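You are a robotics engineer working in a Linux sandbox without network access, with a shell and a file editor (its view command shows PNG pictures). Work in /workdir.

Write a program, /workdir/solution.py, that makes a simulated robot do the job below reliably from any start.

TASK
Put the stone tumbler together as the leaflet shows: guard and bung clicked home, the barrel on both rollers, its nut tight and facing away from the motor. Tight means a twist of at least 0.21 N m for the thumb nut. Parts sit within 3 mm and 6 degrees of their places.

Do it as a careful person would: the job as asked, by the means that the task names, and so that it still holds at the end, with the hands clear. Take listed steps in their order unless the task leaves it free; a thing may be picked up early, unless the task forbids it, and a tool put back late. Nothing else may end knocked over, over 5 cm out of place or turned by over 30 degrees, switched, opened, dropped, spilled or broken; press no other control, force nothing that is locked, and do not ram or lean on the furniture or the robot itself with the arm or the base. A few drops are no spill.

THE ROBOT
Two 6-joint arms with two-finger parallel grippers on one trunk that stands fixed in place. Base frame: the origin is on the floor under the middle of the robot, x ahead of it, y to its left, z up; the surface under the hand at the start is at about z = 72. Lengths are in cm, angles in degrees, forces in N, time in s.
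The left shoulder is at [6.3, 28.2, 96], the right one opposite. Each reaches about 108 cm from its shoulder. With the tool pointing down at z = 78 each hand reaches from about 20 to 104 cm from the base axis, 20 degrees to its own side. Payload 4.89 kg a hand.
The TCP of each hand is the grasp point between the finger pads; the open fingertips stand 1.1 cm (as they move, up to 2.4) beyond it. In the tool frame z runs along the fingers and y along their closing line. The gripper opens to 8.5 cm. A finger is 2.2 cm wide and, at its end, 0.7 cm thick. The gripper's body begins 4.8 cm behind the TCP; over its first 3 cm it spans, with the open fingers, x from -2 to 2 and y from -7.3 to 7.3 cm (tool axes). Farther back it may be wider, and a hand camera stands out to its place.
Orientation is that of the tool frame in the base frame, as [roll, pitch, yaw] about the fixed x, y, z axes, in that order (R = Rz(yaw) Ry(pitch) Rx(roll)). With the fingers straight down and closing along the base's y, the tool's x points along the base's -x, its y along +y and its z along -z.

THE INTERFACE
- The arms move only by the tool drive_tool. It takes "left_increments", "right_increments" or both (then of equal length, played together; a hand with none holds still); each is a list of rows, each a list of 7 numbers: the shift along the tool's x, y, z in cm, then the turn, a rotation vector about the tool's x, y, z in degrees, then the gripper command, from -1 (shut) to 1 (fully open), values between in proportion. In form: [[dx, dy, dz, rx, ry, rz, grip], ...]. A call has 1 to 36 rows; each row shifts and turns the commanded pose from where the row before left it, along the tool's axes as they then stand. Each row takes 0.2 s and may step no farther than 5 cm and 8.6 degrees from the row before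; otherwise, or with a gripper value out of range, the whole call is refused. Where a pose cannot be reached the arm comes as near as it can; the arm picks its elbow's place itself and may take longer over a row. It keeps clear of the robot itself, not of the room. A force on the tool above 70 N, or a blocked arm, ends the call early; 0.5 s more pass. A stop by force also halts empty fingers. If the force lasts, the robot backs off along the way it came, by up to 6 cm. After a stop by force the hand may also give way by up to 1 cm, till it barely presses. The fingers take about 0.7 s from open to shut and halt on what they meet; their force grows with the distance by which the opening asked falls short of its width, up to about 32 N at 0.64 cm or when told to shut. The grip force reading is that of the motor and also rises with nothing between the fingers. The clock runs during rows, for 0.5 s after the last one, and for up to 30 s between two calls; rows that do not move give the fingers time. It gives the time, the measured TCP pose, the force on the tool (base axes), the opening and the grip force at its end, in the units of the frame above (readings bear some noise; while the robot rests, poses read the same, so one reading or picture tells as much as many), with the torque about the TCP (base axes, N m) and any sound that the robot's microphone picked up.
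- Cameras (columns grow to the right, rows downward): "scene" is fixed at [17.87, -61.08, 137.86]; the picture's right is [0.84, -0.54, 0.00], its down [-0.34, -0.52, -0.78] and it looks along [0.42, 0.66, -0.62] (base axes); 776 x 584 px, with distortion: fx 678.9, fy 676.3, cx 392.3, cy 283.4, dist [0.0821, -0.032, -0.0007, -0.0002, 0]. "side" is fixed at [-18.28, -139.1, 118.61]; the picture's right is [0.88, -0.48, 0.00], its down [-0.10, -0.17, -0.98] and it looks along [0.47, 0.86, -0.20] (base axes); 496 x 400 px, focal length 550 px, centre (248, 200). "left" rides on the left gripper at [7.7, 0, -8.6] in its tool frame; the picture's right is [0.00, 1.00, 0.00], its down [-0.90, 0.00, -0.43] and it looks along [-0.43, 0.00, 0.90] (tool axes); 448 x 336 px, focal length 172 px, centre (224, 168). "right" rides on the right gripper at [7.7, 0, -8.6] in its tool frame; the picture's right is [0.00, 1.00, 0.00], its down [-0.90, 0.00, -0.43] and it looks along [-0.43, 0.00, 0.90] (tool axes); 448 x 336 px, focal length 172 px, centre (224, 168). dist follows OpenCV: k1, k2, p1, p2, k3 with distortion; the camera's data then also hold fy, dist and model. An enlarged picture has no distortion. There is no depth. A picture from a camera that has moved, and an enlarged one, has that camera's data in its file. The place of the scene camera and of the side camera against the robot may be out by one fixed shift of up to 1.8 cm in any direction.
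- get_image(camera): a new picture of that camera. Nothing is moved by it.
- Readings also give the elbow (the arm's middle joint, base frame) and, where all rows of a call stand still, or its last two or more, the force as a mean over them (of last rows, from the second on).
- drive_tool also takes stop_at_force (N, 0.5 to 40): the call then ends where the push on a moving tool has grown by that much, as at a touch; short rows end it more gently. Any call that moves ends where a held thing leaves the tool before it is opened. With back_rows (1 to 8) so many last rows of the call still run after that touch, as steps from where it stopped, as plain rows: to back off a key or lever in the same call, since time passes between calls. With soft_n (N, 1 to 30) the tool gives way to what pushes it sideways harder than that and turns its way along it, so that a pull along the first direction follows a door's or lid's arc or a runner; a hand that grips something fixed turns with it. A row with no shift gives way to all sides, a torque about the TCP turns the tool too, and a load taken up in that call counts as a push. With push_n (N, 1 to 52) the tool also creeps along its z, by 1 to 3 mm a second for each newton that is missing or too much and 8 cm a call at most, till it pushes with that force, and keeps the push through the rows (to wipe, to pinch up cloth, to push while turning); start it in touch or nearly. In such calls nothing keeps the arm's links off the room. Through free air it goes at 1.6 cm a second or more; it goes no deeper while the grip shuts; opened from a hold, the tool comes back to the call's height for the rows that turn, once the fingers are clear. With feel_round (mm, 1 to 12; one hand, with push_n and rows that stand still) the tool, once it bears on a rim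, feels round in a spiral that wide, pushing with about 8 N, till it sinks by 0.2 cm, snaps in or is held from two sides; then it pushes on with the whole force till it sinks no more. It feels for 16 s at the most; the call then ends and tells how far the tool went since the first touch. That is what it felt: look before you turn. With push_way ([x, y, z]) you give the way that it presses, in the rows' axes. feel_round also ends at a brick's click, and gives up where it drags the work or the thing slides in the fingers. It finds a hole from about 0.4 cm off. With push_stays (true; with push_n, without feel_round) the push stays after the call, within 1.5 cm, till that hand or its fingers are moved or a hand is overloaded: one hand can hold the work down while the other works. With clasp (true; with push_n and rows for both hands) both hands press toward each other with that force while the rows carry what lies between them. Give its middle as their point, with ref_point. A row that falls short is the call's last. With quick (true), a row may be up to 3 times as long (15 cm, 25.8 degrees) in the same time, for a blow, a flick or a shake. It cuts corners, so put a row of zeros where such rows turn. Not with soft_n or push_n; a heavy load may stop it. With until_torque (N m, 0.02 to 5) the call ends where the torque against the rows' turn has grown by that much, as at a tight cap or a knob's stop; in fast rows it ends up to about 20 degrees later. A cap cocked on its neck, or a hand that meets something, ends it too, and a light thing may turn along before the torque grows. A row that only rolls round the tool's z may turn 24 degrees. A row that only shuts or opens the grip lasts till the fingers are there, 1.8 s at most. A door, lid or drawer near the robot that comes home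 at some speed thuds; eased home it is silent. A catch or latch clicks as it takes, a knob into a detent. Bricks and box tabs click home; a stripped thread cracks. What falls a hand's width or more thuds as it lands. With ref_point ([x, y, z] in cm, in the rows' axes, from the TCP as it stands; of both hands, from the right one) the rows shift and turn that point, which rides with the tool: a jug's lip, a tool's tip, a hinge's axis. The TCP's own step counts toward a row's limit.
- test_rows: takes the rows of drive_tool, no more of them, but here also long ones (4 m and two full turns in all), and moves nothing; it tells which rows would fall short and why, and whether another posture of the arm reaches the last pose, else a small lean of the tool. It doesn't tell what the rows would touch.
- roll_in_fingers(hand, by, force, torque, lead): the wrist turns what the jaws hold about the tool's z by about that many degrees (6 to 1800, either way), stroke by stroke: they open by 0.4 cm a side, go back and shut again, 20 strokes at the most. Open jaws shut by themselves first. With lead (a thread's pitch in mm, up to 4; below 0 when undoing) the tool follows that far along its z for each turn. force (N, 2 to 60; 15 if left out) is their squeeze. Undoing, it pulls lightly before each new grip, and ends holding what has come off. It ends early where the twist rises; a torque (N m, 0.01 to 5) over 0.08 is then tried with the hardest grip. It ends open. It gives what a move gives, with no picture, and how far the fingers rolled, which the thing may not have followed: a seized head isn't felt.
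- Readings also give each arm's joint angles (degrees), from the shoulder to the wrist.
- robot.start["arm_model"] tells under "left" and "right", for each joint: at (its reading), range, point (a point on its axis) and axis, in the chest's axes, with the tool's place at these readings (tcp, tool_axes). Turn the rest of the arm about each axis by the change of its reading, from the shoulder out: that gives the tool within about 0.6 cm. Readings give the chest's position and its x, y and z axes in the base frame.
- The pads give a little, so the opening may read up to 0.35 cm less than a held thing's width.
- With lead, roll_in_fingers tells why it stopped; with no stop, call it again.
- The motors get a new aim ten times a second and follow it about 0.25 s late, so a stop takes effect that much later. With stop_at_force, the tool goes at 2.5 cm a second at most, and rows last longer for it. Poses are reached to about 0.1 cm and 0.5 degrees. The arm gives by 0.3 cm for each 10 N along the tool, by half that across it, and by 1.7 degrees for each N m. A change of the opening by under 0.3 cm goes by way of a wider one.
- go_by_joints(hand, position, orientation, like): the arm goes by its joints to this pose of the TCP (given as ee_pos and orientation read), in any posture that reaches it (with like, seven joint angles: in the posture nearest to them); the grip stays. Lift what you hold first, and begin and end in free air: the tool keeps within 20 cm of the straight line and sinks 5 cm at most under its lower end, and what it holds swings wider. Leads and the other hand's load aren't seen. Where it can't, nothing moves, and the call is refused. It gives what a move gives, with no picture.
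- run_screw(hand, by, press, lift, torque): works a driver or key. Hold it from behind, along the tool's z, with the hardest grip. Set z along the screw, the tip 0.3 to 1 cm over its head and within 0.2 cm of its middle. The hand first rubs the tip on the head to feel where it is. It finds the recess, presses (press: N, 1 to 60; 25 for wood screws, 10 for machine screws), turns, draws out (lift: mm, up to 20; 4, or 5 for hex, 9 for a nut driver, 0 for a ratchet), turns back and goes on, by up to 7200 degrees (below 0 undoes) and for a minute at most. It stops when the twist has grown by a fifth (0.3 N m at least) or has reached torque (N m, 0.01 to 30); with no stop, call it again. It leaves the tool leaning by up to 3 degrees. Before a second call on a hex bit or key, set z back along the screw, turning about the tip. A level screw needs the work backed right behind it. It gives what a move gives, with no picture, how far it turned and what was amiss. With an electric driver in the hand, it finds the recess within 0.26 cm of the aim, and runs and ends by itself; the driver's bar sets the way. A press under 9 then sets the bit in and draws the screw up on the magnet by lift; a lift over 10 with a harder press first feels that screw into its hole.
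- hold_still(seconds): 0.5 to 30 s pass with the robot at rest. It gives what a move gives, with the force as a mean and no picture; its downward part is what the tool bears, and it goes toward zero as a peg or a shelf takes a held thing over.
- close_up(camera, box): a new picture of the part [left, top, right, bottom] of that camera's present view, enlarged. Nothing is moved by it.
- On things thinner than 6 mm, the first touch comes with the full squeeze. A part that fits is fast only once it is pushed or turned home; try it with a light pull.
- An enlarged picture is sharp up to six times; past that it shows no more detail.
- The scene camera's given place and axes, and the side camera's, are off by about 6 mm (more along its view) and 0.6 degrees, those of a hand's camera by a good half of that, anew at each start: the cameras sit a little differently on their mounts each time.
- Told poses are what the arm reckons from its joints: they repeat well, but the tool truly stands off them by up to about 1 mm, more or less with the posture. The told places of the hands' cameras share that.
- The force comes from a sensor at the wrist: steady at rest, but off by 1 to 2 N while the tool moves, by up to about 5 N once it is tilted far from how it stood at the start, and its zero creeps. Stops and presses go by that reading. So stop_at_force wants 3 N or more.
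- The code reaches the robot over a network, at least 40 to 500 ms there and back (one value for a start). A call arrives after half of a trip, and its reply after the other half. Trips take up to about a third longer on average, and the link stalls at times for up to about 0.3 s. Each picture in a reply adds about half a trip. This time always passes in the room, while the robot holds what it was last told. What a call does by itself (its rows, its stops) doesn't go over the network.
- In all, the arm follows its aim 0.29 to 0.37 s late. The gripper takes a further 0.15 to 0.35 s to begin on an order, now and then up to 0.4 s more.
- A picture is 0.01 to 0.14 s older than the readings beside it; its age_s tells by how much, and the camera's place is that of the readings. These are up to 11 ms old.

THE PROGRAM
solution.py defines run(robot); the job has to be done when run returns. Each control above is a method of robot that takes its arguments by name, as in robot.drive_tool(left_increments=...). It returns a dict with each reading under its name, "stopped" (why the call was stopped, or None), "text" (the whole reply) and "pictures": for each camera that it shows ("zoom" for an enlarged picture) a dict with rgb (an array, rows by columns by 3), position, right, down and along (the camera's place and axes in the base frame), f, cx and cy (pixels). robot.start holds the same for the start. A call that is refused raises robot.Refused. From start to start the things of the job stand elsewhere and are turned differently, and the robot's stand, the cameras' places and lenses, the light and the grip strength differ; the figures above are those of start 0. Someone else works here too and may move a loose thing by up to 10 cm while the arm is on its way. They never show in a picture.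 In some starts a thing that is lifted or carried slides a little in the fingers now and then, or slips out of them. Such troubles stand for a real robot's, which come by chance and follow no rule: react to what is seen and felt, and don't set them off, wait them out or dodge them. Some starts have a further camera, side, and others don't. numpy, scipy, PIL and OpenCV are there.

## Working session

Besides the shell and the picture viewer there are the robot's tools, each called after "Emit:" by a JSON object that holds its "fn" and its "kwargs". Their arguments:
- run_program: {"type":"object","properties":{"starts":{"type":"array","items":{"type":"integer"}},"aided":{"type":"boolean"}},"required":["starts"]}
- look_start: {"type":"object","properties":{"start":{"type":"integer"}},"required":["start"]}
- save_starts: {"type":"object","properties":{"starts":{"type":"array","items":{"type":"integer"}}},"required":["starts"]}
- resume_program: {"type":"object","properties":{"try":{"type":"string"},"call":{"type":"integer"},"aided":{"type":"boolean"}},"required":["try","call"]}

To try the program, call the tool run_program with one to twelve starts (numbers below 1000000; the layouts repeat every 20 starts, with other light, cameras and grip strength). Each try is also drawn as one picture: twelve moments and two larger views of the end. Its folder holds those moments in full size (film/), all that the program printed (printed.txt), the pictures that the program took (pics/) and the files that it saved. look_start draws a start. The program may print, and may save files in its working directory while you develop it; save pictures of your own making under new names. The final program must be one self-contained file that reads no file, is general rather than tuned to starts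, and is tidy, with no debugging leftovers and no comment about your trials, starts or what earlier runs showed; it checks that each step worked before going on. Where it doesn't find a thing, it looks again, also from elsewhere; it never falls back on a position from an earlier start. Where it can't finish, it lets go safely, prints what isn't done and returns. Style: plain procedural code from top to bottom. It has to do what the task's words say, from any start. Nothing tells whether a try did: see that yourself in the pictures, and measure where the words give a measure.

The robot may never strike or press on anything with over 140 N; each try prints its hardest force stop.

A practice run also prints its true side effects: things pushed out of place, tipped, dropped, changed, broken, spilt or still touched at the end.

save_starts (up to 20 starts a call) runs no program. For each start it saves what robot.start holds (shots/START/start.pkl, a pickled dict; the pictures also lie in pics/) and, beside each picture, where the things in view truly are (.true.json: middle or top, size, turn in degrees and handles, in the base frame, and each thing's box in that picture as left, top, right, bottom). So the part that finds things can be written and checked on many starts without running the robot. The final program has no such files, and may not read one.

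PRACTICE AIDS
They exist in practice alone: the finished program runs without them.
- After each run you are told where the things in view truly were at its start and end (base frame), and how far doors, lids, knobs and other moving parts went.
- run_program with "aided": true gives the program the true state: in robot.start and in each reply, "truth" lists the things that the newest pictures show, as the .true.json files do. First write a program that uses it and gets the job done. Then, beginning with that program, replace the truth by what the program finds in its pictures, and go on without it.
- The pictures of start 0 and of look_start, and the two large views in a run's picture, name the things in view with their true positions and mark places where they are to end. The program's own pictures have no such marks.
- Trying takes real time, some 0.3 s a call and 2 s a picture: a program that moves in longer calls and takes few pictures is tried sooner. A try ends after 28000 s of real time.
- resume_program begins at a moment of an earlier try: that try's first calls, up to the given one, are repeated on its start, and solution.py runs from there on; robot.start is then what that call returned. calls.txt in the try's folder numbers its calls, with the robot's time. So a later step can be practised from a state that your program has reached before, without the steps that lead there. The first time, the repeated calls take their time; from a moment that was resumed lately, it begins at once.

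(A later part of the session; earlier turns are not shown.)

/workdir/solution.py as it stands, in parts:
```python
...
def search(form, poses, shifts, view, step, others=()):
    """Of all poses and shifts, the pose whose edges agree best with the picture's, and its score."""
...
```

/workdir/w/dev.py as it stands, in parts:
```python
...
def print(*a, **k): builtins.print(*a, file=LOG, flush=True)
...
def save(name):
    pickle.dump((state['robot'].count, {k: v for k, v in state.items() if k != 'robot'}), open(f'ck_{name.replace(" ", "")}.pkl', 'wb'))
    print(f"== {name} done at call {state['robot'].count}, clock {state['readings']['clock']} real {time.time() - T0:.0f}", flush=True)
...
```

Emit:
{"fn": "run_program", "kwargs": {"starts": [110,111,112,113,114,115,116,117,118,119,120,121]}}

```text
start 110: the program ran to its end; ended at 1313 s after 753 calls; force stops 0; side effects: none; picture: runs/049_start110/film.png
truly, at the start (base frame, cm): bearing block middle [66.6, -2.2, 73.4], turned -173.0 degrees; bearing block middle [30.2, -15.4, 73.4], turned -74.0 degrees; bearing block middle [68.3, 6.5, 73.4], turned 132.0 degrees; bearing block middle [49.8, -31.0, 73.4], turned 7.0 degrees; geared roller middle [52.4, 26.4, 74.5], turned -93.0 degrees; plain roller middle [53.1, 20.0, 74.5], turned -93.0 degrees; tumbler barrel middle [70.0, -43.9, 77.0], turned 90.0 degrees; barrel lid middle [39.0, -36.2, 73.2], turned 79.0 degrees; gear guard middle [40.8, 6.6, 75.3], turned -141.0 degrees; rubber bung middle [39.1, -6.3, 73.7], turned 165.0 degrees; thumb nut middle [56.9, -30.5, 72.8], turned 143.0 degrees; tumbler frame middle [56.5, 1.3, 76.7], turned -90.0 degrees; roller cradle middle [53.3, 23.2, 73.2], turned -93.0 degrees
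truly, at the end (base frame, cm): bearing block middle [58.5, 4.7, 76.9], turned 95.0 degrees; bearing block middle [59.8, -10.2, 76.9], turned -85.0 degrees; bearing block middle [52.0, 4.2, 76.9], turned 95.0 degrees; bearing block middle [53.3, -10.7, 76.9], turned -85.0 degrees; geared roller middle [52.5, -2.1, 77.6], turned -175.0 degrees; plain roller middle [59.2, -2.8, 77.6], turned -175.0 degrees; tumbler barrel middle [55.9, -3.0, 82.1], turned 5.0 degrees; barrel lid middle [56.4, -8.6, 82.0], turned 5.0 degrees; gear guard middle [52.7, 7.4, 78.3], turned -85.0 degrees; rubber bung middle [56.4, -8.9, 82.0], turned 5.0 degrees; thumb nut middle [56.6, -10.7, 82.0], turned -174.0 degrees; marble sample middle [39.0, -65.0, 72.8], turned -86.0 degrees; marble sample middle [46.5, -65.0, 72.8], turned -95.0 degrees; roller cradle middle [53.3, 23.2, 73.2], turned -93.0 degrees; sample mailer left inner wall middle [29.5, -73.3, 72.1], turned to 0.0 degrees (shut 90.0, open 0.0); marble sample middle [54.0, -65.0, 72.8], turned -87.0 degrees
truly, parts that move: sample mailer left inner wall turns from 90 (shut) to 0 (open) degrees: 0 at the start, 0 to 0 on the way, 0 at the end; sample mailer left wall top turns from 90 (shut) to 0 (open) degrees: 0 at the start, 0 to 0 on the way, 0 at the end; sample mailer left lid wing turns from 90 (shut) to 0 (open) degrees: 0 at the start, 0 to 0 on the way, 0 at the end
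The nut is tightened to 0.29 N m.
The tumbler is put together.

start 111: the program ran to its end; ended at 1295 s after 693 calls; force stops 0; side effects: none; picture: runs/049_start111/film.png
truly, at the start (base frame, cm): bearing block middle [73.1, 0.7, 73.4], turned 167.0 degrees; bearing block middle [72.7, 10.3, 73.4], turned 43.0 degrees; bearing block middle [46.1, 11.8, 73.4], turned 152.0 degrees; bearing block middle [42.1, -17.8, 73.4], turned -134.0 degrees; geared roller middle [57.8, 30.4, 74.5], turned -97.0 degrees; plain roller middle [58.1, 23.9, 74.5], turned -97.0 degrees; tumbler barrel middle [43.4, -0.9, 77.0], turned -34.0 degrees; barrel lid middle [61.7, -32.0, 73.2], turned 9.0 degrees; gear guard middle [75.4, 33.7, 75.3], turned 82.0 degrees; rubber bung middle [85.4, -30.7, 73.7], turned 47.0 degrees; thumb nut middle [52.8, -18.4, 72.8], turned 179.0 degrees; roller cradle middle [58.5, 27.1, 73.2], turned -97.0 degrees; tumbler frame middle [61.5, 1.3, 76.7], turned -90.0 degrees; leaflet middle [86.8, 0.3, 85.3], turned -90.0 degrees
truly, at the end (base frame, cm): bearing block middle [63.3, 4.7, 76.9], turned 96.0 degrees; bearing block middle [58.3, -10.8, 76.9], turned -84.0 degrees; bearing block middle [56.8, 4.1, 76.9], turned 96.0 degrees; bearing block middle [64.8, -10.2, 76.9], turned 96.0 degrees; geared roller middle [57.4, -2.3, 77.6], turned -174.0 degrees; plain roller middle [64.1, -2.8, 77.6], turned -174.0 degrees; tumbler barrel middle [60.8, -2.9, 82.0], turned -174.0 degrees; barrel lid middle [61.4, -8.6, 82.0], turned 6.0 degrees; gear guard middle [57.3, 7.4, 78.3], turned -84.0 degrees; rubber bung middle [61.4, -8.9, 82.0], turned 6.0 degrees; thumb nut middle [61.6, -10.6, 82.0], turned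 -174.0 degrees; marble sample middle [44.0, -65.0, 72.8], turned -86.0 degrees; marble sample middle [51.5, -65.0, 72.8], turned -95.0 degrees; sample mailer left inner wall middle [34.5, -73.3, 72.1], turned to 0.0 degrees (shut 90.0, open 0.0); roller cradle middle [58.5, 27.1, 73.2], turned -97.0 degrees; sample mailer left wall top middle [34.5, -76.5, 72.1], turned to 0.0 degrees (shut 90.0, open 0.0)
truly, parts that move: sample mailer left inner wall turns from 90 (shut) to 0 (open) degrees: 0 at the start, 0 to 0 on the way, 0 at the end; sample mailer left wall top turns from 90 (shut) to 0 (open) degrees: 0 at the start, 0 to 0 on the way, 0 at the end
The nut is tightened to 0.36 N m.
The tumbler is put together.

start 112: the program ran to its end; ended at 1484 s after 747 calls; force stops 0; side effects: none; picture: runs/049_start112/film.png
truly, at the start (base frame, cm): bearing block middle [68.4, 11.7, 73.4], turned 114.0 degrees; bearing block middle [68.8, 20.7, 73.4], turned -125.0 degrees; bearing block middle [27.8, 13.8, 73.4], turned 40.0 degrees; bearing block middle [71.6, -20.4, 73.4], turned 116.0 degrees; geared roller middle [46.8, 35.2, 74.5], turned -72.0 degrees; plain roller middle [49.8, 29.4, 74.5], turned -72.0 degrees; tumbler barrel middle [47.9, -31.7, 77.0], turned -33.0 degrees; barrel lid middle [35.4, -9.9, 73.2], turned 102.0 degrees; gear guard middle [41.2, 3.5, 75.3], turned -109.0 degrees; rubber bung middle [50.7, -17.9, 73.7], turned -128.0 degrees; thumb nut middle [75.8, -26.1, 72.8], turned -159.0 degrees; tumbler frame middle [56.5, 6.3, 76.7], turned -90.0 degrees; roller cradle middle [48.8, 32.5, 73.2], turned -72.0 degrees; leaflet middle [82.9, 4.0, 85.3], turned -90.0 degrees
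truly, at the end (base frame, cm): bearing block middle [59.7, -4.9, 76.9], turned 99.0 degrees; bearing block middle [50.8, 8.8, 76.9], turned 99.0 degrees; bearing block middle [53.2, -6.0, 76.9], turned -81.0 degrees; bearing block middle [57.2, 9.9, 76.9], turned 99.0 degrees; geared roller middle [51.8, 2.5, 77.6], turned -171.0 degrees; plain roller middle [58.5, 2.6, 77.6], turned 10.0 degrees; tumbler barrel middle [55.2, 2.1, 82.0], turned -171.0 degrees; barrel lid middle [56.1, -3.5, 81.9], turned 10.0 degrees; gear guard middle [51.1, 12.1, 78.3], turned -81.0 degrees; rubber bung middle [56.2, -3.8, 82.0], turned -170.0 degrees; thumb nut middle [56.5, -5.5, 82.0], turned -170.0 degrees; marble sample middle [39.0, -60.0, 72.8], turned -86.0 degrees; roller cradle middle [48.8, 32.4, 73.2], turned -72.0 degrees; marble sample middle [46.5, -60.0, 72.8], turned -95.0 degrees; sample mailer left inner wall middle [29.5, -68.3, 72.1], turned to 0.0 degrees (shut 90.0, open 0.0); marble sample middle [54.0, -60.0, 72.8], turned -87.0 degrees
truly, parts that move: sample mailer left inner wall turns from 90 (shut) to 0 (open) degrees: 0 at the start, 0 to 0 on the way, 0 at the end
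The nut is tightened to 0.30 N m.
The tumbler is put together.

start 113: the program ran to its end; ended at 1371 s after 706 calls; force stops 0; side effects: none; picture: runs/049_start113/film.png
truly, at the start (base frame, cm): bearing block middle [44.2, 12.3, 73.4], turned -152.0 degrees; bearing block middle [53.5, 8.6, 73.4], turned -48.0 degrees; bearing block middle [46.3, 2.1, 73.4], turned 42.0 degrees; bearing block middle [66.8, -14.0, 73.4], turned -23.0 degrees; geared roller middle [72.6, 39.4, 74.5], turned -104.0 degrees; plain roller middle [72.1, 32.9, 74.5], turned -104.0 degrees; tumbler barrel middle [71.7, -24.6, 77.0], turned -124.0 degrees; barrel lid middle [43.1, -20.8, 73.2], turned 40.0 degrees; gear guard middle [54.2, 15.1, 75.3], turned 163.0 degrees; rubber bung middle [56.7, -14.9, 73.7], turned 125.0 degrees; thumb nut middle [42.7, -7.5, 72.8], turned 16.0 degrees; roller cradle middle [72.9, 36.1, 73.2], turned -104.0 degrees; tumbler frame middle [66.5, 6.3, 76.7], turned -90.0 degrees; leaflet middle [91.5, 4.5, 85.3], turned -90.0 degrees
truly, at the end (base frame, cm): bearing block middle [69.8, -4.9, 76.9], turned 100.0 degrees; bearing block middle [63.4, -6.1, 76.9], turned -80.0 degrees; bearing block middle [60.7, 8.7, 76.9], turned -80.0 degrees; bearing block middle [67.1, 9.9, 76.9], turned -80.0 degrees; geared roller middle [61.8, 2.5, 77.6], turned -170.0 degrees; plain roller middle [68.5, 2.6, 77.6], turned -170.0 degrees; tumbler barrel middle [65.2, 2.0, 82.0], turned -170.0 degrees; barrel lid middle [66.2, -3.5, 82.0], turned 11.0 degrees; gear guard middle [61.0, 11.9, 78.3], turned -80.0 degrees; rubber bung middle [66.3, -3.8, 82.0], turned 10.0 degrees; thumb nut middle [66.6, -5.5, 82.0],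 turned 10.0 degrees; marble sample middle [49.0, -60.0, 72.8], turned -86.0 degrees; sample mailer left inner wall middle [39.5, -68.3, 72.1], turned to 0.0 degrees (shut 90.0, open 0.0); sample mailer left wall top middle [39.5, -71.5, 72.1], turned to 0.0 degrees (shut 90.0, open 0.0); marble sample middle [56.5, -60.0, 72.8], turned -95.0 degrees; sample mailer left outer wall middle [39.5, -74.7, 72.1], turned to -0.0 degrees (shut 90.0, open 0.0)
truly, parts that move: sample mailer left inner wall turns from 90 (shut) to 0 (open) degrees: 0 at the start, 0 to 0 on the way, 0 at the end; sample mailer left wall top turns from 90 (shut) to 0 (open) degrees: 0 at the start, 0 to 0 on the way, 0 at the end; sample mailer left outer wall turns from 90 (shut) to 0 (open) degrees: -0 at the start, -0 to -0 on the way, -0 at the end
The nut is tightened to 0.33 N m.
The tumbler is put together.

start 114: the program ran to its end; ended at 1282 s after 709 calls; force stops 0; side effects: none; picture: runs/049_start114/film.png
truly, at the start (base frame, cm): bearing block middle [38.4, -1.2, 73.4], turned -20.0 degrees; bearing block middle [74.0, 26.7, 73.4], turned 69.0 degrees; bearing block middle [54.9, 16.1, 73.4], turned -141.0 degrees; bearing block middle [43.0, 11.3, 73.4], turned 110.0 degrees; geared roller middle [58.0, 35.2, 74.5], turned -96.0 degrees; plain roller middle [58.5, 28.8, 74.5], turned -96.0 degrees; tumbler barrel middle [73.0, -19.1, 77.0], turned -121.0 degrees; barrel lid middle [68.6, -36.7, 73.2], turned -85.0 degrees; gear guard middle [47.1, 3.2, 75.3], turned 10.0 degrees; rubber bung middle [53.9, -29.2, 73.7], turned -42.0 degrees; thumb nut middle [56.5, -18.1, 72.8], turned -159.0 degrees; roller cradle middle [58.8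, 32.0, 73.2], turned -96.0 degrees; tumbler frame middle [66.5, 6.3, 76.7], turned -90.0 degrees
truly, at the end (base frame, cm): bearing block middle [63.3, -6.0, 76.9], turned -81.0 degrees; bearing block middle [60.9, 8.8, 76.9], turned -81.0 degrees; bearing block middle [67.3, 9.9, 76.9], turned 99.0 degrees; bearing block middle [69.7, -5.0, 76.9], turned 99.0 degrees; geared roller middle [61.8, 2.4, 77.6], turned -171.0 degrees; plain roller middle [68.6, 2.5, 77.6], turned -171.0 degrees; tumbler barrel middle [65.3, 2.0, 82.0], turned -171.0 degrees; barrel lid middle [66.2, -3.6, 81.9], turned -171.0 degrees; gear guard middle [61.2, 12.1, 78.3], turned -80.0 degrees; rubber bung middle [66.2, -3.9, 82.0], turned -171.0 degrees; thumb nut middle [66.5, -5.7, 82.0], turned -171.0 degrees; marble sample middle [49.0, -60.0, 72.8], turned -86.0 degrees; sample mailer left inner wall middle [39.5, -68.3, 72.1], turned to 0.0 degrees (shut 90.0, open 0.0); sample mailer left wall top middle [39.5, -71.5, 72.1], turned to 0.0 degrees (shut 90.0, open 0.0); marble sample middle [56.5, -60.0, 72.8], turned -95.0 degrees; roller cradle middle [58.8, 31.9, 73.2], turned -96.0 degrees
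truly, parts that move: sample mailer left inner wall turns from 90 (shut) to 0 (open) degrees: 0 at the start, 0 to 0 on the way, 0 at the end; sample mailer left lid wing turns from 90 (shut) to 0 (open) degrees: 0 at the start, 0 to 0 on the way, 0 at the end; sample mailer left wall top turns from 90 (shut) to 0 (open) degrees: 0 at the start, 0 to 0 on the way, 0 at the end
The nut is tightened to 0.31 N m.
The tumbler is put together.

start 115: the program ran to its end; ended at 1684 s after 863 calls; force stops 0; side effects: none; picture: runs/049_start115/film.png
truly, at the start (base frame, cm): bearing block middle [74.2, 2.1, 73.4], turned 155.0 degrees; bearing block middle [40.3, 21.9, 73.4], turned 51.0 degrees; bearing block middle [71.8, 20.3, 73.4], turned 67.0 degrees; bearing block middle [53.4, 28.7, 73.4], turned -3.0 degrees; geared roller middle [70.1, 43.4, 74.5], turned -105.0 degrees; plain roller middle [69.5, 36.9, 74.5], turned -105.0 degrees; tumbler barrel middle [66.0, -29.4, 77.0], turned -42.0 degrees; barrel lid middle [38.6, -20.9, 73.2], turned -74.0 degrees; gear guard middle [46.2, 24.0, 75.3], turned 7.0 degrees; rubber bung middle [32.1, 9.7, 73.7], turned -101.0 degrees; thumb nut middle [61.7, -10.9, 72.8], turned 93.0 degrees; roller cradle middle [70.4, 40.1, 73.2], turned -105.0 degrees; tumbler frame middle [61.5, 11.3, 76.7], turned -90.0 degrees
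truly, at the end (base frame, cm): bearing block middle [61.0, 14.9, 76.9], turned 104.0 degrees; bearing block middle [54.7, 13.4, 76.9], turned -76.0 degrees; bearing block middle [58.3, -1.2, 76.9], turned -76.0 degrees; bearing block middle [64.7, 0.4, 76.9], turned 104.0 degrees; geared roller middle [56.2, 7.2, 77.6], turned -166.0 degrees; plain roller middle [62.9, 7.7, 77.6], turned 14.0 degrees; tumbler barrel middle [59.7, 6.9, 82.0], turned -166.0 degrees; barrel lid middle [61.1, 1.4, 82.0], turned -166.0 degrees; gear guard middle [54.8, 16.6, 78.3], turned -76.0 degrees; rubber bung middle [61.2, 1.1, 82.0], turned -166.0 degrees; thumb nut middle [61.6, -0.6, 82.0], turned 14.0 degrees; marble sample middle [44.0, -55.0, 72.8], turned -86.0 degrees; sample mailer left inner wall middle [34.5, -63.3, 72.1], turned to 0.0 degrees (shut 90.0, open 0.0); sample mailer left wall top middle [34.5, -66.5, 72.1], turned to 0.0 degrees (shut 90.0, open 0.0); marble sample middle [51.5, -55.0, 72.8], turned -95.0 degrees; sample mailer left outer wall middle [34.5, -69.7, 72.1], turned to -0.0 degrees (shut 90.0, open 0.0)
truly, parts that move: sample mailer left inner wall turns from 90 (shut) to 0 (open) degrees: 0 at the start, 0 to 0 on the way, 0 at the end; sample mailer left wall top turns from 90 (shut) to 0 (open) degrees: 0 at the start, 0 to 0 on the way, 0 at the end; sample mailer left outer wall turns from 90 (shut) to 0 (open) degrees: -0 at the start, -0 to -0 on the way, -0 at the end
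While fitting the block 3: the block 3 slipped out of the fingers.
While fitting the block 4: the block 4 slipped out of the fingers.
The nut is tightened to 0.30 N m.
The tumbler is put together.

start 116: the program ran to its end; ended at 1477 s after 728 calls; force stops 0; side effects: none; picture: runs/049_start116/film.png
truly, at the start (base frame, cm): bearing block middle [53.6, 16.3, 73.4], turned -49.0 degrees; bearing block middle [60.8, -27.3, 73.4], turned -179.0 degrees; bearing block middle [52.6, 7.7, 73.4], turned -179.0 degrees; bearing block middle [55.5, 11.9, 73.4], turned 149.0 degrees; geared roller middle [62.9, 32.9, 74.5], turned -79.0 degrees; plain roller middle [65.1, 26.9, 74.5], turned -79.0 degrees; tumbler barrel middle [69.6, -24.8, 77.0], turned 5.0 degrees; barrel lid middle [62.5, -44.8, 73.2], turned -119.0 degrees; gear guard middle [77.4, 8.9, 75.3], turned -5.0 degrees; rubber bung middle [44.1, 0.6, 73.7], turned -26.0 degrees; thumb nut middle [37.8, -26.0, 72.8], turned 164.0 degrees; roller cradle middle [64.5, 30.1, 73.2], turned -79.0 degrees; leaflet middle [91.9, -6.1, 85.3], turned -91.0 degrees; tumbler frame middle [66.5, 1.3, 76.7], turned -90.0 degrees; marble sample middle [64.0, -65.0, 72.8], turned -87.0 degrees
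truly, at the end (base frame, cm): bearing block middle [61.8, 4.1, 76.9], turned -84.0 degrees; bearing block middle [63.3, -10.8, 76.9], turned 96.0 degrees; bearing block middle [68.2, 4.8, 76.9], turned 96.0 degrees; bearing block middle [69.7, -10.1, 76.9], turned 96.0 degrees; geared roller middle [62.3, -2.2, 77.6], turned -174.0 degrees; plain roller middle [69.0, -2.6, 77.6], turned 6.0 degrees; tumbler barrel middle [65.7, -2.9, 82.1], turned 6.0 degrees; barrel lid middle [66.3, -8.6, 82.0], turned -174.0 degrees; gear guard middle [62.3, 7.3, 78.3], turned -84.0 degrees; rubber bung middle [66.3, -8.9, 82.1], turned -174.0 degrees; thumb nut middle [66.5, -10.6, 82.1], turned -174.0 degrees; marble sample middle [49.0, -65.0, 72.8], turned -86.0 degrees; sample mailer left inner wall middle [39.5, -73.3, 72.1], turned to 0.0 degrees (shut 90.0, open 0.0); marble sample middle [56.5, -65.0, 72.8], turned -95.0 degrees; sample mailer left wall top middle [39.5, -76.5, 72.1], turned to 0.0 degrees (shut 90.0, open 0.0)
truly, parts that move: sample mailer left inner wall turns from 90 (shut) to 0 (open) degrees: 0 at the start, 0 to 0 on the way, 0 at the end; sample mailer left wall top turns from 90 (shut) to 0 (open) degrees: 0 at the start, 0 to 0 on the way, 0 at the end
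The nut is tightened to 0.35 N m.
The tumbler is put together.

start 117: the program ran to its end; ended at 1649 s after 880 calls; force stops 0; side effects: none; picture: runs/049_start117/film.png
truly, at the start (base frame, cm): bearing block middle [40.0, -0.6, 73.4], turned 84.0 degrees; bearing block middle [36.5, 6.8, 73.4], turned -158.0 degrees; bearing block middle [46.9, 23.3, 73.4], turned 81.0 degrees; bearing block middle [49.4, -3.9, 73.4], turned -33.0 degrees; geared roller middle [60.3, 32.7, 74.5], turned -112.0 degrees; plain roller middle [59.0, 26.4, 74.5], turned -112.0 degrees; tumbler barrel middle [67.2, -20.5, 77.0], turned 99.0 degrees; barrel lid middle [43.1, -36.8, 73.2], turned 29.0 degrees; gear guard middle [49.5, 12.5, 75.3], turned 42.0 degrees; rubber bung middle [45.3, -17.7, 73.7], turned -20.0 degrees; thumb nut middle [64.5, -30.8, 72.8], turned -25.0 degrees; roller cradle middle [60.2, 29.4, 73.2], turned -112.0 degrees; leaflet middle [86.8, -10.2, 85.3], turned -87.0 degrees; tumbler frame middle [61.5, 1.3, 76.7], turned -90.0 degrees
truly, at the end (base frame, cm): bearing block middle [64.8, -10.2, 76.9], turned -84.0 degrees; bearing block middle [58.3, -10.8, 76.9], turned 96.0 degrees; bearing block middle [56.8, 4.1, 76.9], turned -84.0 degrees; bearing block middle [63.2, 4.8, 76.9], turned -84.0 degrees; geared roller middle [57.4, -2.3, 77.6], turned -174.0 degrees; plain roller middle [64.1, -2.7, 77.6], turned -174.0 degrees; tumbler barrel middle [60.8, -2.9, 82.0], turned 6.0 degrees; barrel lid middle [61.3, -8.6, 81.9], turned 6.0 degrees; gear guard middle [57.3, 7.4, 78.3], turned -84.0 degrees; rubber bung middle [61.4, -8.9, 82.0], turned -174.0 degrees; thumb nut middle [61.6, -10.6, 82.0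], turned 6.0 degrees; marble sample middle [44.0, -65.0, 72.8], turned -86.0 degrees; marble sample middle [51.5, -65.0, 72.8], turned -95.0 degrees; sample mailer left inner wall middle [34.5, -73.3, 72.1], turned to 0.0 degrees (shut 90.0, open 0.0); roller cradle middle [60.2, 29.4, 73.2], turned -112.0 degrees; sample mailer left wall top middle [34.5, -76.5, 72.1], turned to 0.0 degrees (shut 90.0, open 0.0)
truly, parts that move: sample mailer left inner wall turns from 90 (shut) to 0 (open) degrees: 0 at the start, 0 to 0 on the way, 0 at the end; sample mailer left wall top turns from 90 (shut) to 0 (open) degrees: 0 at the start, 0 to 0 on the way, 0 at the end
While fitting the lid: the lid slipped out of the fingers.
While fitting the lid: the lid slipped out of the fingers.
While fitting the lid: the lid slipped out of the fingers.
The nut is tightened to 0.31 N m.
The tumbler is put together.

start 118: the program ran to its end; ended at 1330 s after 692 calls; force stops 0; side effects: none; picture: runs/049_start118/film.png
truly, at the start (base frame, cm): bearing block middle [48.5, 30.3, 73.4], turned 68.0 degrees; bearing block middle [57.6, -8.5, 73.4], turned 134.0 degrees; bearing block middle [47.7, 5.7, 73.4], turned 103.0 degrees; bearing block middle [53.2, 26.2, 73.4], turned -51.0 degrees; geared roller middle [66.8, 41.2, 74.5], turned -92.0 degrees; plain roller middle [67.7, 34.7, 74.5], turned -92.0 degrees; tumbler barrel middle [87.4, -24.8, 77.0], turned -135.0 degrees; barrel lid middle [68.3, -31.3, 73.2], turned -16.0 degrees; gear guard middle [67.8, 48.9, 75.3], turned 54.0 degrees; rubber bung middle [48.3, 13.3, 73.7], turned -105.0 degrees; thumb nut middle [40.7, 4.7, 72.8], turned 39.0 degrees; roller cradle middle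 [67.8, 38.0, 73.2], turned -92.0 degrees; tumbler frame middle [66.5, 11.3, 76.7], turned -90.0 degrees
truly, at the end (base frame, cm): bearing block middle [59.9, 13.5, 76.9], turned -77.0 degrees; bearing block middle [69.7, 0.4, 76.9], turned 103.0 degrees; bearing block middle [63.4, -1.1, 76.9], turned 103.0 degrees; bearing block middle [66.2, 15.0, 76.9], turned -76.0 degrees; geared roller middle [61.3, 7.3, 77.6], turned -167.0 degrees; plain roller middle [68.0, 7.6, 77.6], turned -166.0 degrees; tumbler barrel middle [64.8, 7.0, 82.0], turned -166.0 degrees; barrel lid middle [66.1, 1.5, 82.0], turned -167.0 degrees; gear guard middle [60.0, 16.7, 78.3], turned -76.0 degrees; rubber bung middle [66.2, 1.2, 82.0], turned -166.0 degrees; thumb nut middle [66.6, -0.5, 82.0], turned 14.0 degrees; marble sample middle [49.0, -55.0, 72.8], turned -86.0 degrees; sample mailer left inner wall middle [39.5, -63.3, 72.1], turned to 0.0 degrees (shut 90.0, open 0.0); sample mailer left wall top middle [39.5, -66.5, 72.1], turned to 0.0 degrees (shut 90.0, open 0.0); sample mailer left outer wall middle [39.5, -69.7, 72.1], turned to -0.0 degrees (shut 90.0, open 0.0); sample mailer left front ear middle [31.1, -70.5, 72.1], turned to -0.0 degrees (shut 90.0, open 0.0)
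truly, parts that move: sample mailer left inner wall turns from 90 (shut) to 0 (open) degrees: 0 at the start, 0 to 0 on the way, 0 at the end; sample mailer left wall top turns from 90 (shut) to 0 (open) degrees: 0 at the start, 0 to 0 on the way, 0 at the end; sample mailer left outer wall turns from 90 (shut) to 0 (open) degrees: -0 at the start, -0 to -0 on the way, -0 at the end; sample mailer left lid wing turns from 90 (shut) to 0 (open) degrees: 0 at the start, 0 to 0 on the way, 0 at the end; sample mailer left front ear turns from 90 (shut) to 0 (open) degrees: -0 at the start, -0 to -0 on the way, -0 at the end
The nut is tightened to 0.34 N m.
The tumbler is put together.

start 119: the program ran to its end; ended at 1504 s after 800 calls; force stops 0; side effects: none; picture: runs/049_start119/film.png
truly, at the start (base frame, cm): bearing block middle [45.9, 23.3, 73.4], turned -13.0 degrees; bearing block middle [53.1, -15.6, 73.4], turned -172.0 degrees; bearing block middle [57.8, -12.7, 73.4], turned 75.0 degrees; bearing block middle [68.7, 9.3, 73.4], turned 158.0 degrees; geared roller middle [54.9, 36.2, 74.5], turned -69.0 degrees; plain roller middle [58.2, 30.6, 74.5], turned -69.0 degrees; tumbler barrel middle [62.7, -25.4, 77.0], turned -165.0 degrees; barrel lid middle [41.2, -36.8, 73.2], turned 112.0 degrees; gear guard middle [43.0, 12.0, 75.3], turned 49.0 degrees; rubber bung middle [31.9, -22.4, 73.7], turned 80.0 degrees; thumb nut middle [75.9, -36.3, 72.8], turned -119.0 degrees; tumbler frame middle [56.5, 6.3, 76.7], turned -90.0 degrees; roller cradle middle [57.0, 33.7, 73.2], turned -69.0 degrees; leaflet middle [82.1, 1.8, 85.3], turned -87.0 degrees
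truly, at the end (base frame, cm): bearing block middle [53.2, -6.0, 76.9], turned -81.0 degrees; bearing block middle [57.2, 9.8, 76.9], turned 99.0 degrees; bearing block middle [59.7, -5.0, 76.9], turned -81.0 degrees; bearing block middle [50.8, 8.7, 76.9], turned 99.0 degrees; geared roller middle [51.8, 2.5, 77.6], turned -171.0 degrees; plain roller middle [58.5, 2.6, 77.6], turned 9.0 degrees; tumbler barrel middle [55.2, 1.9, 82.1], turned -169.0 degrees; barrel lid middle [56.2, -3.7, 81.9], turned 10.0 degrees; gear guard middle [51.1, 12.0, 78.3], turned -81.0 degrees; rubber bung middle [56.2, -4.0, 82.0], turned 10.0 degrees; thumb nut middle [56.5, -5.7, 82.0], turned -170.0 degrees; marble sample middle [39.0, -60.0, 72.8], turned -86.0 degrees; marble sample middle [46.5, -60.0, 72.8], turned -95.0 degrees; sample mailer left inner wall middle [29.5, -68.3, 72.1], turned to 0.0 degrees (shut 90.0, open 0.0); marble sample middle [54.0, -60.0, 72.8], turned -87.0 degrees; sample mailer left wall top middle [29.5, -71.5, 72.1], turned to 0.0 degrees (shut 90.0, open 0.0)
truly, parts that move: sample mailer left inner wall turns from 90 (shut) to 0 (open) degrees: 0 at the start, 0 to 0 on the way, 0 at the end; sample mailer left wall top turns from 90 (shut) to 0 (open) degrees: 0 at the start, 0 to 0 on the way, 0 at the end
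While fitting the lid: the lid slipped out of the fingers.
While fitting the lid: the lid slipped out of the fingers.
The nut is tightened to 0.31 N m.
The tumbler is put together.

start 120: the program ran to its end; ended at 1257 s after 723 calls; force stops 0; side effects: none; picture: runs/049_start120/film.png
truly, at the start (base frame, cm): bearing block middle [51.6, 6.8, 73.4], turned -29.0 degrees; bearing block middle [83.1, 5.1, 73.4], turned -167.0 degrees; bearing block middle [55.6, 26.2, 73.4], turned -95.0 degrees; bearing block middle [60.8, -1.8, 73.4], turned 141.0 degrees; geared roller middle [77.1, 41.1, 74.5], turned -108.0 degrees; plain roller middle [76.2, 34.7, 74.5], turned -108.0 degrees; tumbler barrel middle [79.0, -17.7, 77.0], turned -21.0 degrees; barrel lid middle [59.5, -23.5, 73.2], turned -67.0 degrees; gear guard middle [59.8, 33.3, 75.3], turned -47.0 degrees; rubber bung middle [61.1, -9.3, 73.7], turned 4.0 degrees; thumb nut middle [58.1, -36.3, 72.8], turned -14.0 degrees; tumbler frame middle [71.5, 11.3, 76.7], turned -90.0 degrees; roller cradle middle [77.2, 37.8, 73.2], turned -108.0 degrees
truly, at the end (base frame, cm): bearing block middle [64.9, 13.2, 76.9], turned -76.0 degrees; bearing block middle [71.2, 14.8, 76.9], turned 104.0 degrees; bearing block middle [74.7, 0.2, 76.9], turned 104.0 degrees; bearing block middle [68.4, -1.3, 76.9], turned 104.0 degrees; geared roller middle [66.3, 7.0, 77.6], turned -166.0 degrees; plain roller middle [73.0, 7.5, 77.6], turned 14.0 degrees; tumbler barrel middle [69.8, 6.8, 82.1], turned -166.0 degrees; barrel lid middle [71.1, 1.3, 82.0], turned -166.0 degrees; gear guard middle [64.9, 16.5, 78.3], turned -76.0 degrees; rubber bung middle [71.2, 1.0, 82.0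], turned -167.0 degrees; thumb nut middle [71.6, -0.7, 82.0], turned 14.0 degrees; sample mailer left inner wall middle [44.5, -63.3, 72.1], turned to 0.0 degrees (shut 90.0, open 0.0); marble sample middle [54.0, -55.0, 72.8], turned -86.0 degrees; sample mailer left wall top middle [44.5, -66.5, 72.1], turned to 0.0 degrees (shut 90.0, open 0.0); sample mailer left front ear middle [36.1, -70.5, 72.1], turned to -0.0 degrees (shut 90.0, open 0.0); sample mailer left outer wall middle [44.5, -69.7, 72.1], turned to -0.0 degrees (shut 90.0, open 0.0)
truly, parts that move: sample mailer left inner wall turns from 90 (shut) to 0 (open) degrees: 0 at the start, 0 to 0 on the way, 0 at the end; sample mailer left wall top turns from 90 (shut) to 0 (open) degrees: 0 at the start, 0 to 0 on the way, 0 at the end; sample mailer left outer wall turns from 90 (shut) to 0 (open) degrees: -0 at the start, -0 to -0 on the way, -0 at the end; sample mailer left front ear turns from 90 (shut) to 0 (open) degrees: -0 at the start, -0 to -0 on the way, -0 at the end
The nut is tightened to 0.29 N m.
The tumbler is put together.

start 121: the program ran to its end; ended at 1254 s after 700 calls; force stops 0; side effects: none; picture: runs/049_start121/film.png
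truly, at the start (base frame, cm): bearing block middle [37.6, 13.7, 73.4], turned 71.0 degrees; bearing block middle [60.5, -17.8, 73.4], turned 135.0 degrees; bearing block middle [31.1, 15.7, 73.4], turned -168.0 degrees; bearing block middle [28.0, -2.0, 73.4], turned -109.0 degrees; geared roller middle [59.3, 40.4, 74.5], turned -111.0 degrees; plain roller middle [58.1, 34.0, 74.5], turned -111.0 degrees; tumbler barrel middle [29.3, -21.6, 77.0], turned -172.0 degrees; barrel lid middle [53.4, -32.0, 73.2], turned -114.0 degrees; gear guard middle [69.4, 13.4, 75.3], turned -179.0 degrees; rubber bung middle [41.3, -22.8, 73.7], turned 87.0 degrees; thumb nut middle [57.1, -12.8, 72.8], turned 143.0 degrees; roller cradle middle [59.3, 37.1, 73.2], turned -111.0 degrees; tumbler frame middle [56.5, 6.3, 76.7], turned -90.0 degrees; leaflet middle [82.9, 4.0, 85.3], turned -90.0 degrees
truly, at the end (base frame, cm): bearing block middle [57.1, 9.8, 76.9], turned -80.0 degrees; bearing block middle [50.7, 8.7, 76.9], turned 100.0 degrees; bearing block middle [53.3, -6.1, 76.9], turned 100.0 degrees; bearing block middle [59.7, -4.9, 76.9], turned 100.0 degrees; geared roller middle [51.8, 2.3, 77.6], turned -170.0 degrees; plain roller middle [58.5, 2.5, 77.6], turned -170.0 degrees; tumbler barrel middle [55.2, 2.0, 82.1], turned -169.0 degrees; barrel lid middle [56.2, -3.6, 82.0], turned -170.0 degrees; gear guard middle [51.0, 12.0, 78.3], turned -80.0 degrees; rubber bung middle [56.3, -3.9, 82.1], turned 10.0 degrees; thumb nut middle [56.6, -5.6, 82.1], turned 10.0 degrees; marble sample middle [39.0, -60.0, 72.8], turned -86.0 degrees; marble sample middle [46.5, -60.0, 72.8], turned -95.0 degrees; sample mailer left inner wall middle [29.5, -68.3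, 72.1], turned to 0.0 degrees (shut 90.0, open 0.0); marble sample middle [54.0, -60.0, 72.8], turned -87.0 degrees; sample mailer left wall top middle [29.5, -71.5, 72.1], turned to 0.0 degrees (shut 90.0, open 0.0)
truly, parts that move: sample mailer left inner wall turns from 90 (shut) to 0 (open) degrees: 0 at the start, 0 to 0 on the way, 0 at the end; sample mailer left wall top turns from 90 (shut) to 0 (open) degrees: 0 at the start, 0 to 0 on the way, 0 at the end
The nut is tightened to 0.30 N m.
The tumbler is put together.
```

```bash
cd /workdir; cat > w/chk.py <<'E'
import numpy as np
D={110:([(58.5,4.7),(59.8,-10.2),(52.0,4.2),(53.3,-10.7)],(52.5,-2.1),(59.2,-2.8),(55.9,-3.0),(56.4,-8.6),(52.7,7.4),(56.4,-8.9),(56.6,-10.7)),
111:([(63.3,4.7),(58.3,-10.8),(56.8,4.1),(64.8,-10.2)],(57.4,-2.3),(64.1,-2.8),(60.8,-2.9),(61.4,-8.6),(57.3,7.4),(61.4,-8.9),(61.6,-10.6)),
112:([(59.7,-4.9),(50.8,8.8),(53.2,-6.0),(57.2,9.9)],(51.8,2.5),(58.5,2.6),(55.2,2.1),(56.1,-3.5),(51.1,12.1),(56.2,-3.8),(56.5,-5.5)),
113:([(69.8,-4.9),(63.4,-6.1),(60.7,8.7),(67.1,9.9)],(61.8,2.5),(68.5,2.6),(65.2,2.0),(66.2,-3.5),(61.0,11.9),(66.3,-3.8),(66.6,-5.5)),
114:([(63.3,-6.0),(60.9,8.8),(67.3,9.9),(69.7,-5.0)],(61.8,2.4),(68.6,2.5),(65.3,2.0),(66.2,-3.6),(61.2,12.1),(66.2,-3.9),(66.5,-5.7)),
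115:([(61.0,14.9),(54.7,13.4),(58.3,-1.2),(64.7,0.4)],(56.2,7.2),(62.9,7.7),(59.7,6.9),(61.1,1.4),(54.8,16.6),(61.2,1.1),(61.6,-0.6)),
116:([(61.8,4.1),(63.3,-10.8),(68.2,4.8),(69.7,-10.1)],(62.3,-2.2),(69.0,-2.6),(65.7,-2.9),(66.3,-8.6),(62.3,7.3),(66.3,-8.9),(66.5,-10.6)),
117:([(64.8,-10.2),(58.3,-10.8),(56.8,4.1),(63.2,4.8)],(57.4,-2.3),(64.1,-2.7),(60.8,-2.9),(61.3,-8.6),(57.3,7.4),(61.4,-8.9),(61.6,-10.6)),
118:([(59.9,13.5),(69.7,0.4),(63.4,-1.1),(66.2,15.0)],(61.3,7.3),(68.0,7.6),(64.8,7.0),(66.1,1.5),(60.0,16.7),(66.2,1.2),(66.6,-0.5)),
119:([(53.2,-6.0),(57.2,9.8),(59.7,-5.0),(50.8,8.7)],(51.8,2.5),(58.5,2.6),(55.2,1.9),(56.2,-3.7),(51.1,12.0),(56.2,-4.0),(56.5,-5.7)),
120:([(64.9,13.2),(71.2,14.8),(74.7,0.2),(68.4,-1.3)],(66.3,7.0),(73.0,7.5),(69.8,6.8),(71.1,1.3),(64.9,16.5),(71.2,1.0),(71.6,-0.7)),
121:([(57.1,9.8),(50.7,8.7),(53.3,-6.1),(59.7,-4.9)],(51.8,2.3),(58.5,2.5),(55.2,2.0),(56.2,-3.6),(51.0,12.0),(56.3,-3.9),(56.6,-5.6))}
want=np.array([(-3.2,1.1),(3.2,0),(0,0),(0,-5.65),(-2.42,10.67),(0,-5.95),(0,-7.7)])
print('     geared      plain      barrel      lid       guard       bung       nut')
for s,(b,*r) in D.items():
    b=np.array(b); c=b.mean(0); far=b[:,1]>c[1]; y=b[far].mean(0)-b[~far].mean(0); y/=np.linalg.norm(y); x=np.array([y[1],-y[0]])
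    d=(np.array(r)-c)@np.c_[x,y]-want
    print(s,' '.join(f'{a:+.2f},{e:+.2f}' for a,e in d),f' max {np.linalg.norm(d,axis=1).max():.2f}')
E
python w/chk.py; cmp solution.py w/final_v4.py; ls w/src_v4 | head -3
```

```text
     geared      plain      barrel      lid       guard       bung       nut
110 -0.11,+0.09 +0.10,-0.09 -0.00,+0.00 +0.01,+0.03 +0.14,-0.03 -0.01,+0.03 +0.03,-0.03  max 0.14
111 -0.11,-0.01 +0.11,-0.08 +0.02,+0.15 +0.04,+0.07 -0.02,+0.08 +0.01,+0.07 +0.04,+0.11  max 0.15
112 -0.09,+0.00 +0.14,+0.11 -0.00,+0.15 -0.03,+0.13 +0.01,+0.02 +0.02,+0.12 +0.04,+0.14  max 0.17
113 -0.09,+0.11 +0.12,+0.11 -0.03,+0.11 -0.03,+0.17 +0.03,-0.07 +0.01,+0.15 -0.00,+0.18  max 0.18
114 -0.18,-0.07 +0.15,+0.04 +0.01,+0.07 +0.01,+0.05 -0.00,+0.03 -0.04,+0.06 -0.03,-0.02  max 0.19
115 -0.09,+0.06 +0.13,+0.02 +0.03,+0.02 +0.05,-0.01 +0.06,-0.05 +0.07,-0.02 +0.05,-0.02  max 0.13
116 -0.15,+0.04 +0.07,+0.07 -0.04,+0.10 -0.01,+0.02 +0.02,-0.08 -0.04,+0.02 -0.02,+0.06  max 0.16
117 -0.08,-0.03 +0.14,-0.02 +0.04,+0.12 -0.05,+0.05 +0.04,+0.06 +0.02,+0.04 +0.04,+0.08  max 0.14
118 -0.12,+0.06 +0.06,-0.11 +0.01,+0.05 -0.01,+0.05 +0.03,-0.07 +0.02,+0.03 +0.01,+0.04  max 0.13
119 -0.08,+0.08 +0.15,+0.18 -0.02,+0.03 +0.05,-0.01 +0.01,-0.01 -0.00,-0.01 +0.02,+0.02  max 0.23
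120 -0.14,-0.01 +0.09,+0.01 +0.02,+0.07 -0.00,+0.07 -0.06,-0.02 +0.02,+0.06 +0.01,+0.06  max 0.14
121 -0.07,-0.09 +0.16,+0.04 +0.02,+0.12 +0.03,+0.08 +0.04,+0.03 +0.08,+0.07 +0.08,+0.10  max 0.16
a_base.py
b_shapes.py
c_motion.py
```

View /workdir/runs/049_start117/film.png

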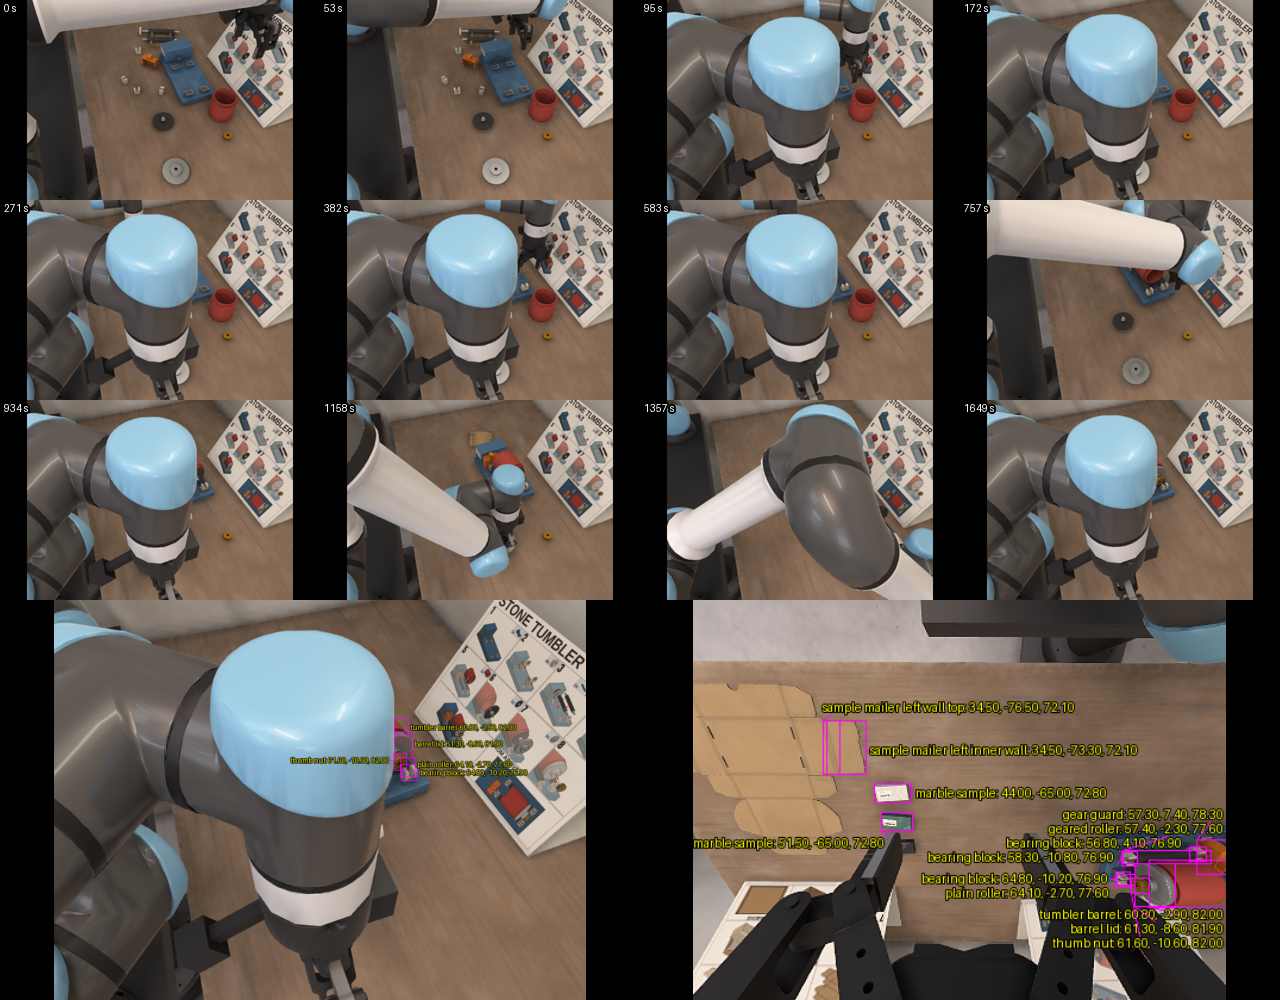

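```bash
cd /workdir; python - <<'E'
import ast,re
s=open('solution.py').read(); t=ast.parse(s)
used={n.id for n in ast.walk(t) if isinstance(n,ast.Name) and isinstance(n.ctx,ast.Load)}
top=[n.name for n in t.body if isinstance(n,(ast.FunctionDef,ast.ClassDef))]+[x.id for n in t.body if isinstance(n,ast.Assign) for y in n.targets for x in ast.walk(y) if isinstance(x,ast.Name)]
print('unused top-level:',[n for n in top if n not in used])
for f in t.body:
    if isinstance(f,ast.FunctionDef):
        st={n.id for n in ast.walk(f) if isinstance(n,ast.Name) and isinstance(n.ctx,ast.Store)}|{a.arg for a in f.args.args}
        ld={n.id for n in ast.walk(f) if isinstance(n,ast.Name) and isinstance(n.ctx,ast.Load)}
        if st-ld-{'_'}: print(f.name,st-ld-{'_'})
print([l for l in s.split('\n') if re.search(r'truth|pickle|\bopen\(|note\(|imwrite|trial|TODO|debug|runs/',l)])
print([l.strip() for l in s.split('\n') if 'print(' in l])
E
python - <<'E'
import glob
from PIL import Image
ims=[Image.open(sorted(glob.glob(f'/workdir/runs/049_start{s}/pics/*zoom*.png') or glob.glob(f'/workdir/runs/049_start{s}/pics/*.png'),key=lambda f:int(f.split('/')[-1].split('_')[0]))[-2]).convert('RGB').resize((400,300)) for s in range(110,122)]
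m=Image.new('RGB',(1600,900))
for i,im in enumerate(ims): m.paste(im,(i%4*400,i//4*300))
m.save('/workdir/w/m1.png')
E
```

```text
unused top-level: ['run']
[]
['print(f"The nut is tightened to {max(twists):.2f} N m.")', 'print(f"While fitting the {name}: {trouble}.")', 'print(f"While withdrawing: {trouble}.")', 'print("The tumbler is put together.")', 'print(f"Stopped: {trouble}. Not fitted: {\', \'.join(name for name in STEPS if name not in state[\'fitted\'])}.")']
```

View /workdir/w/m1.png

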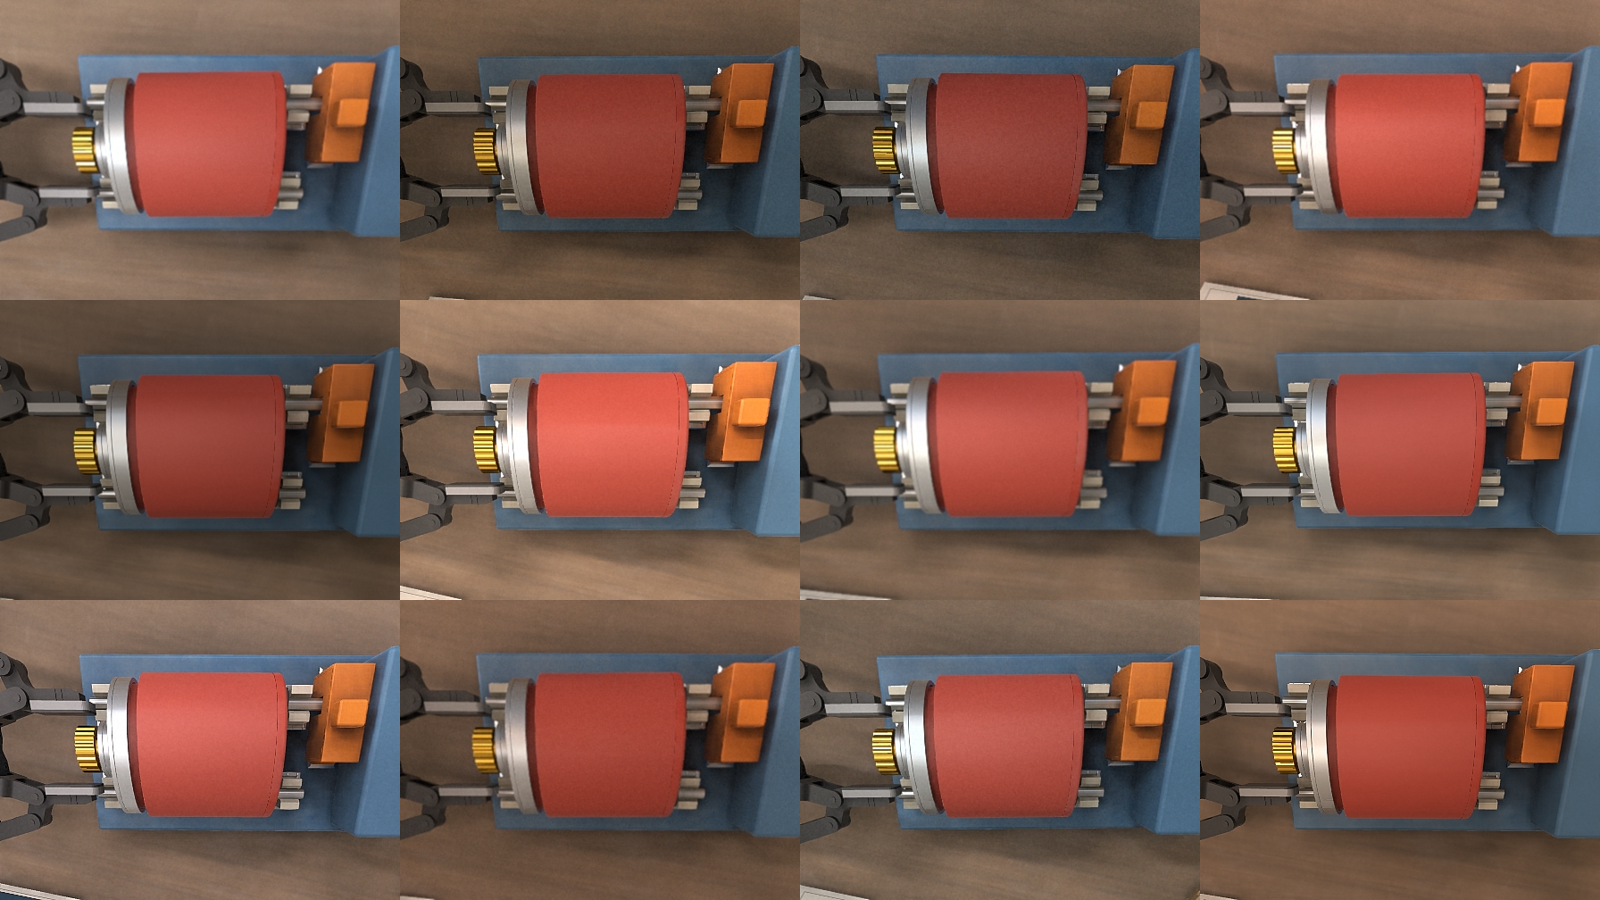

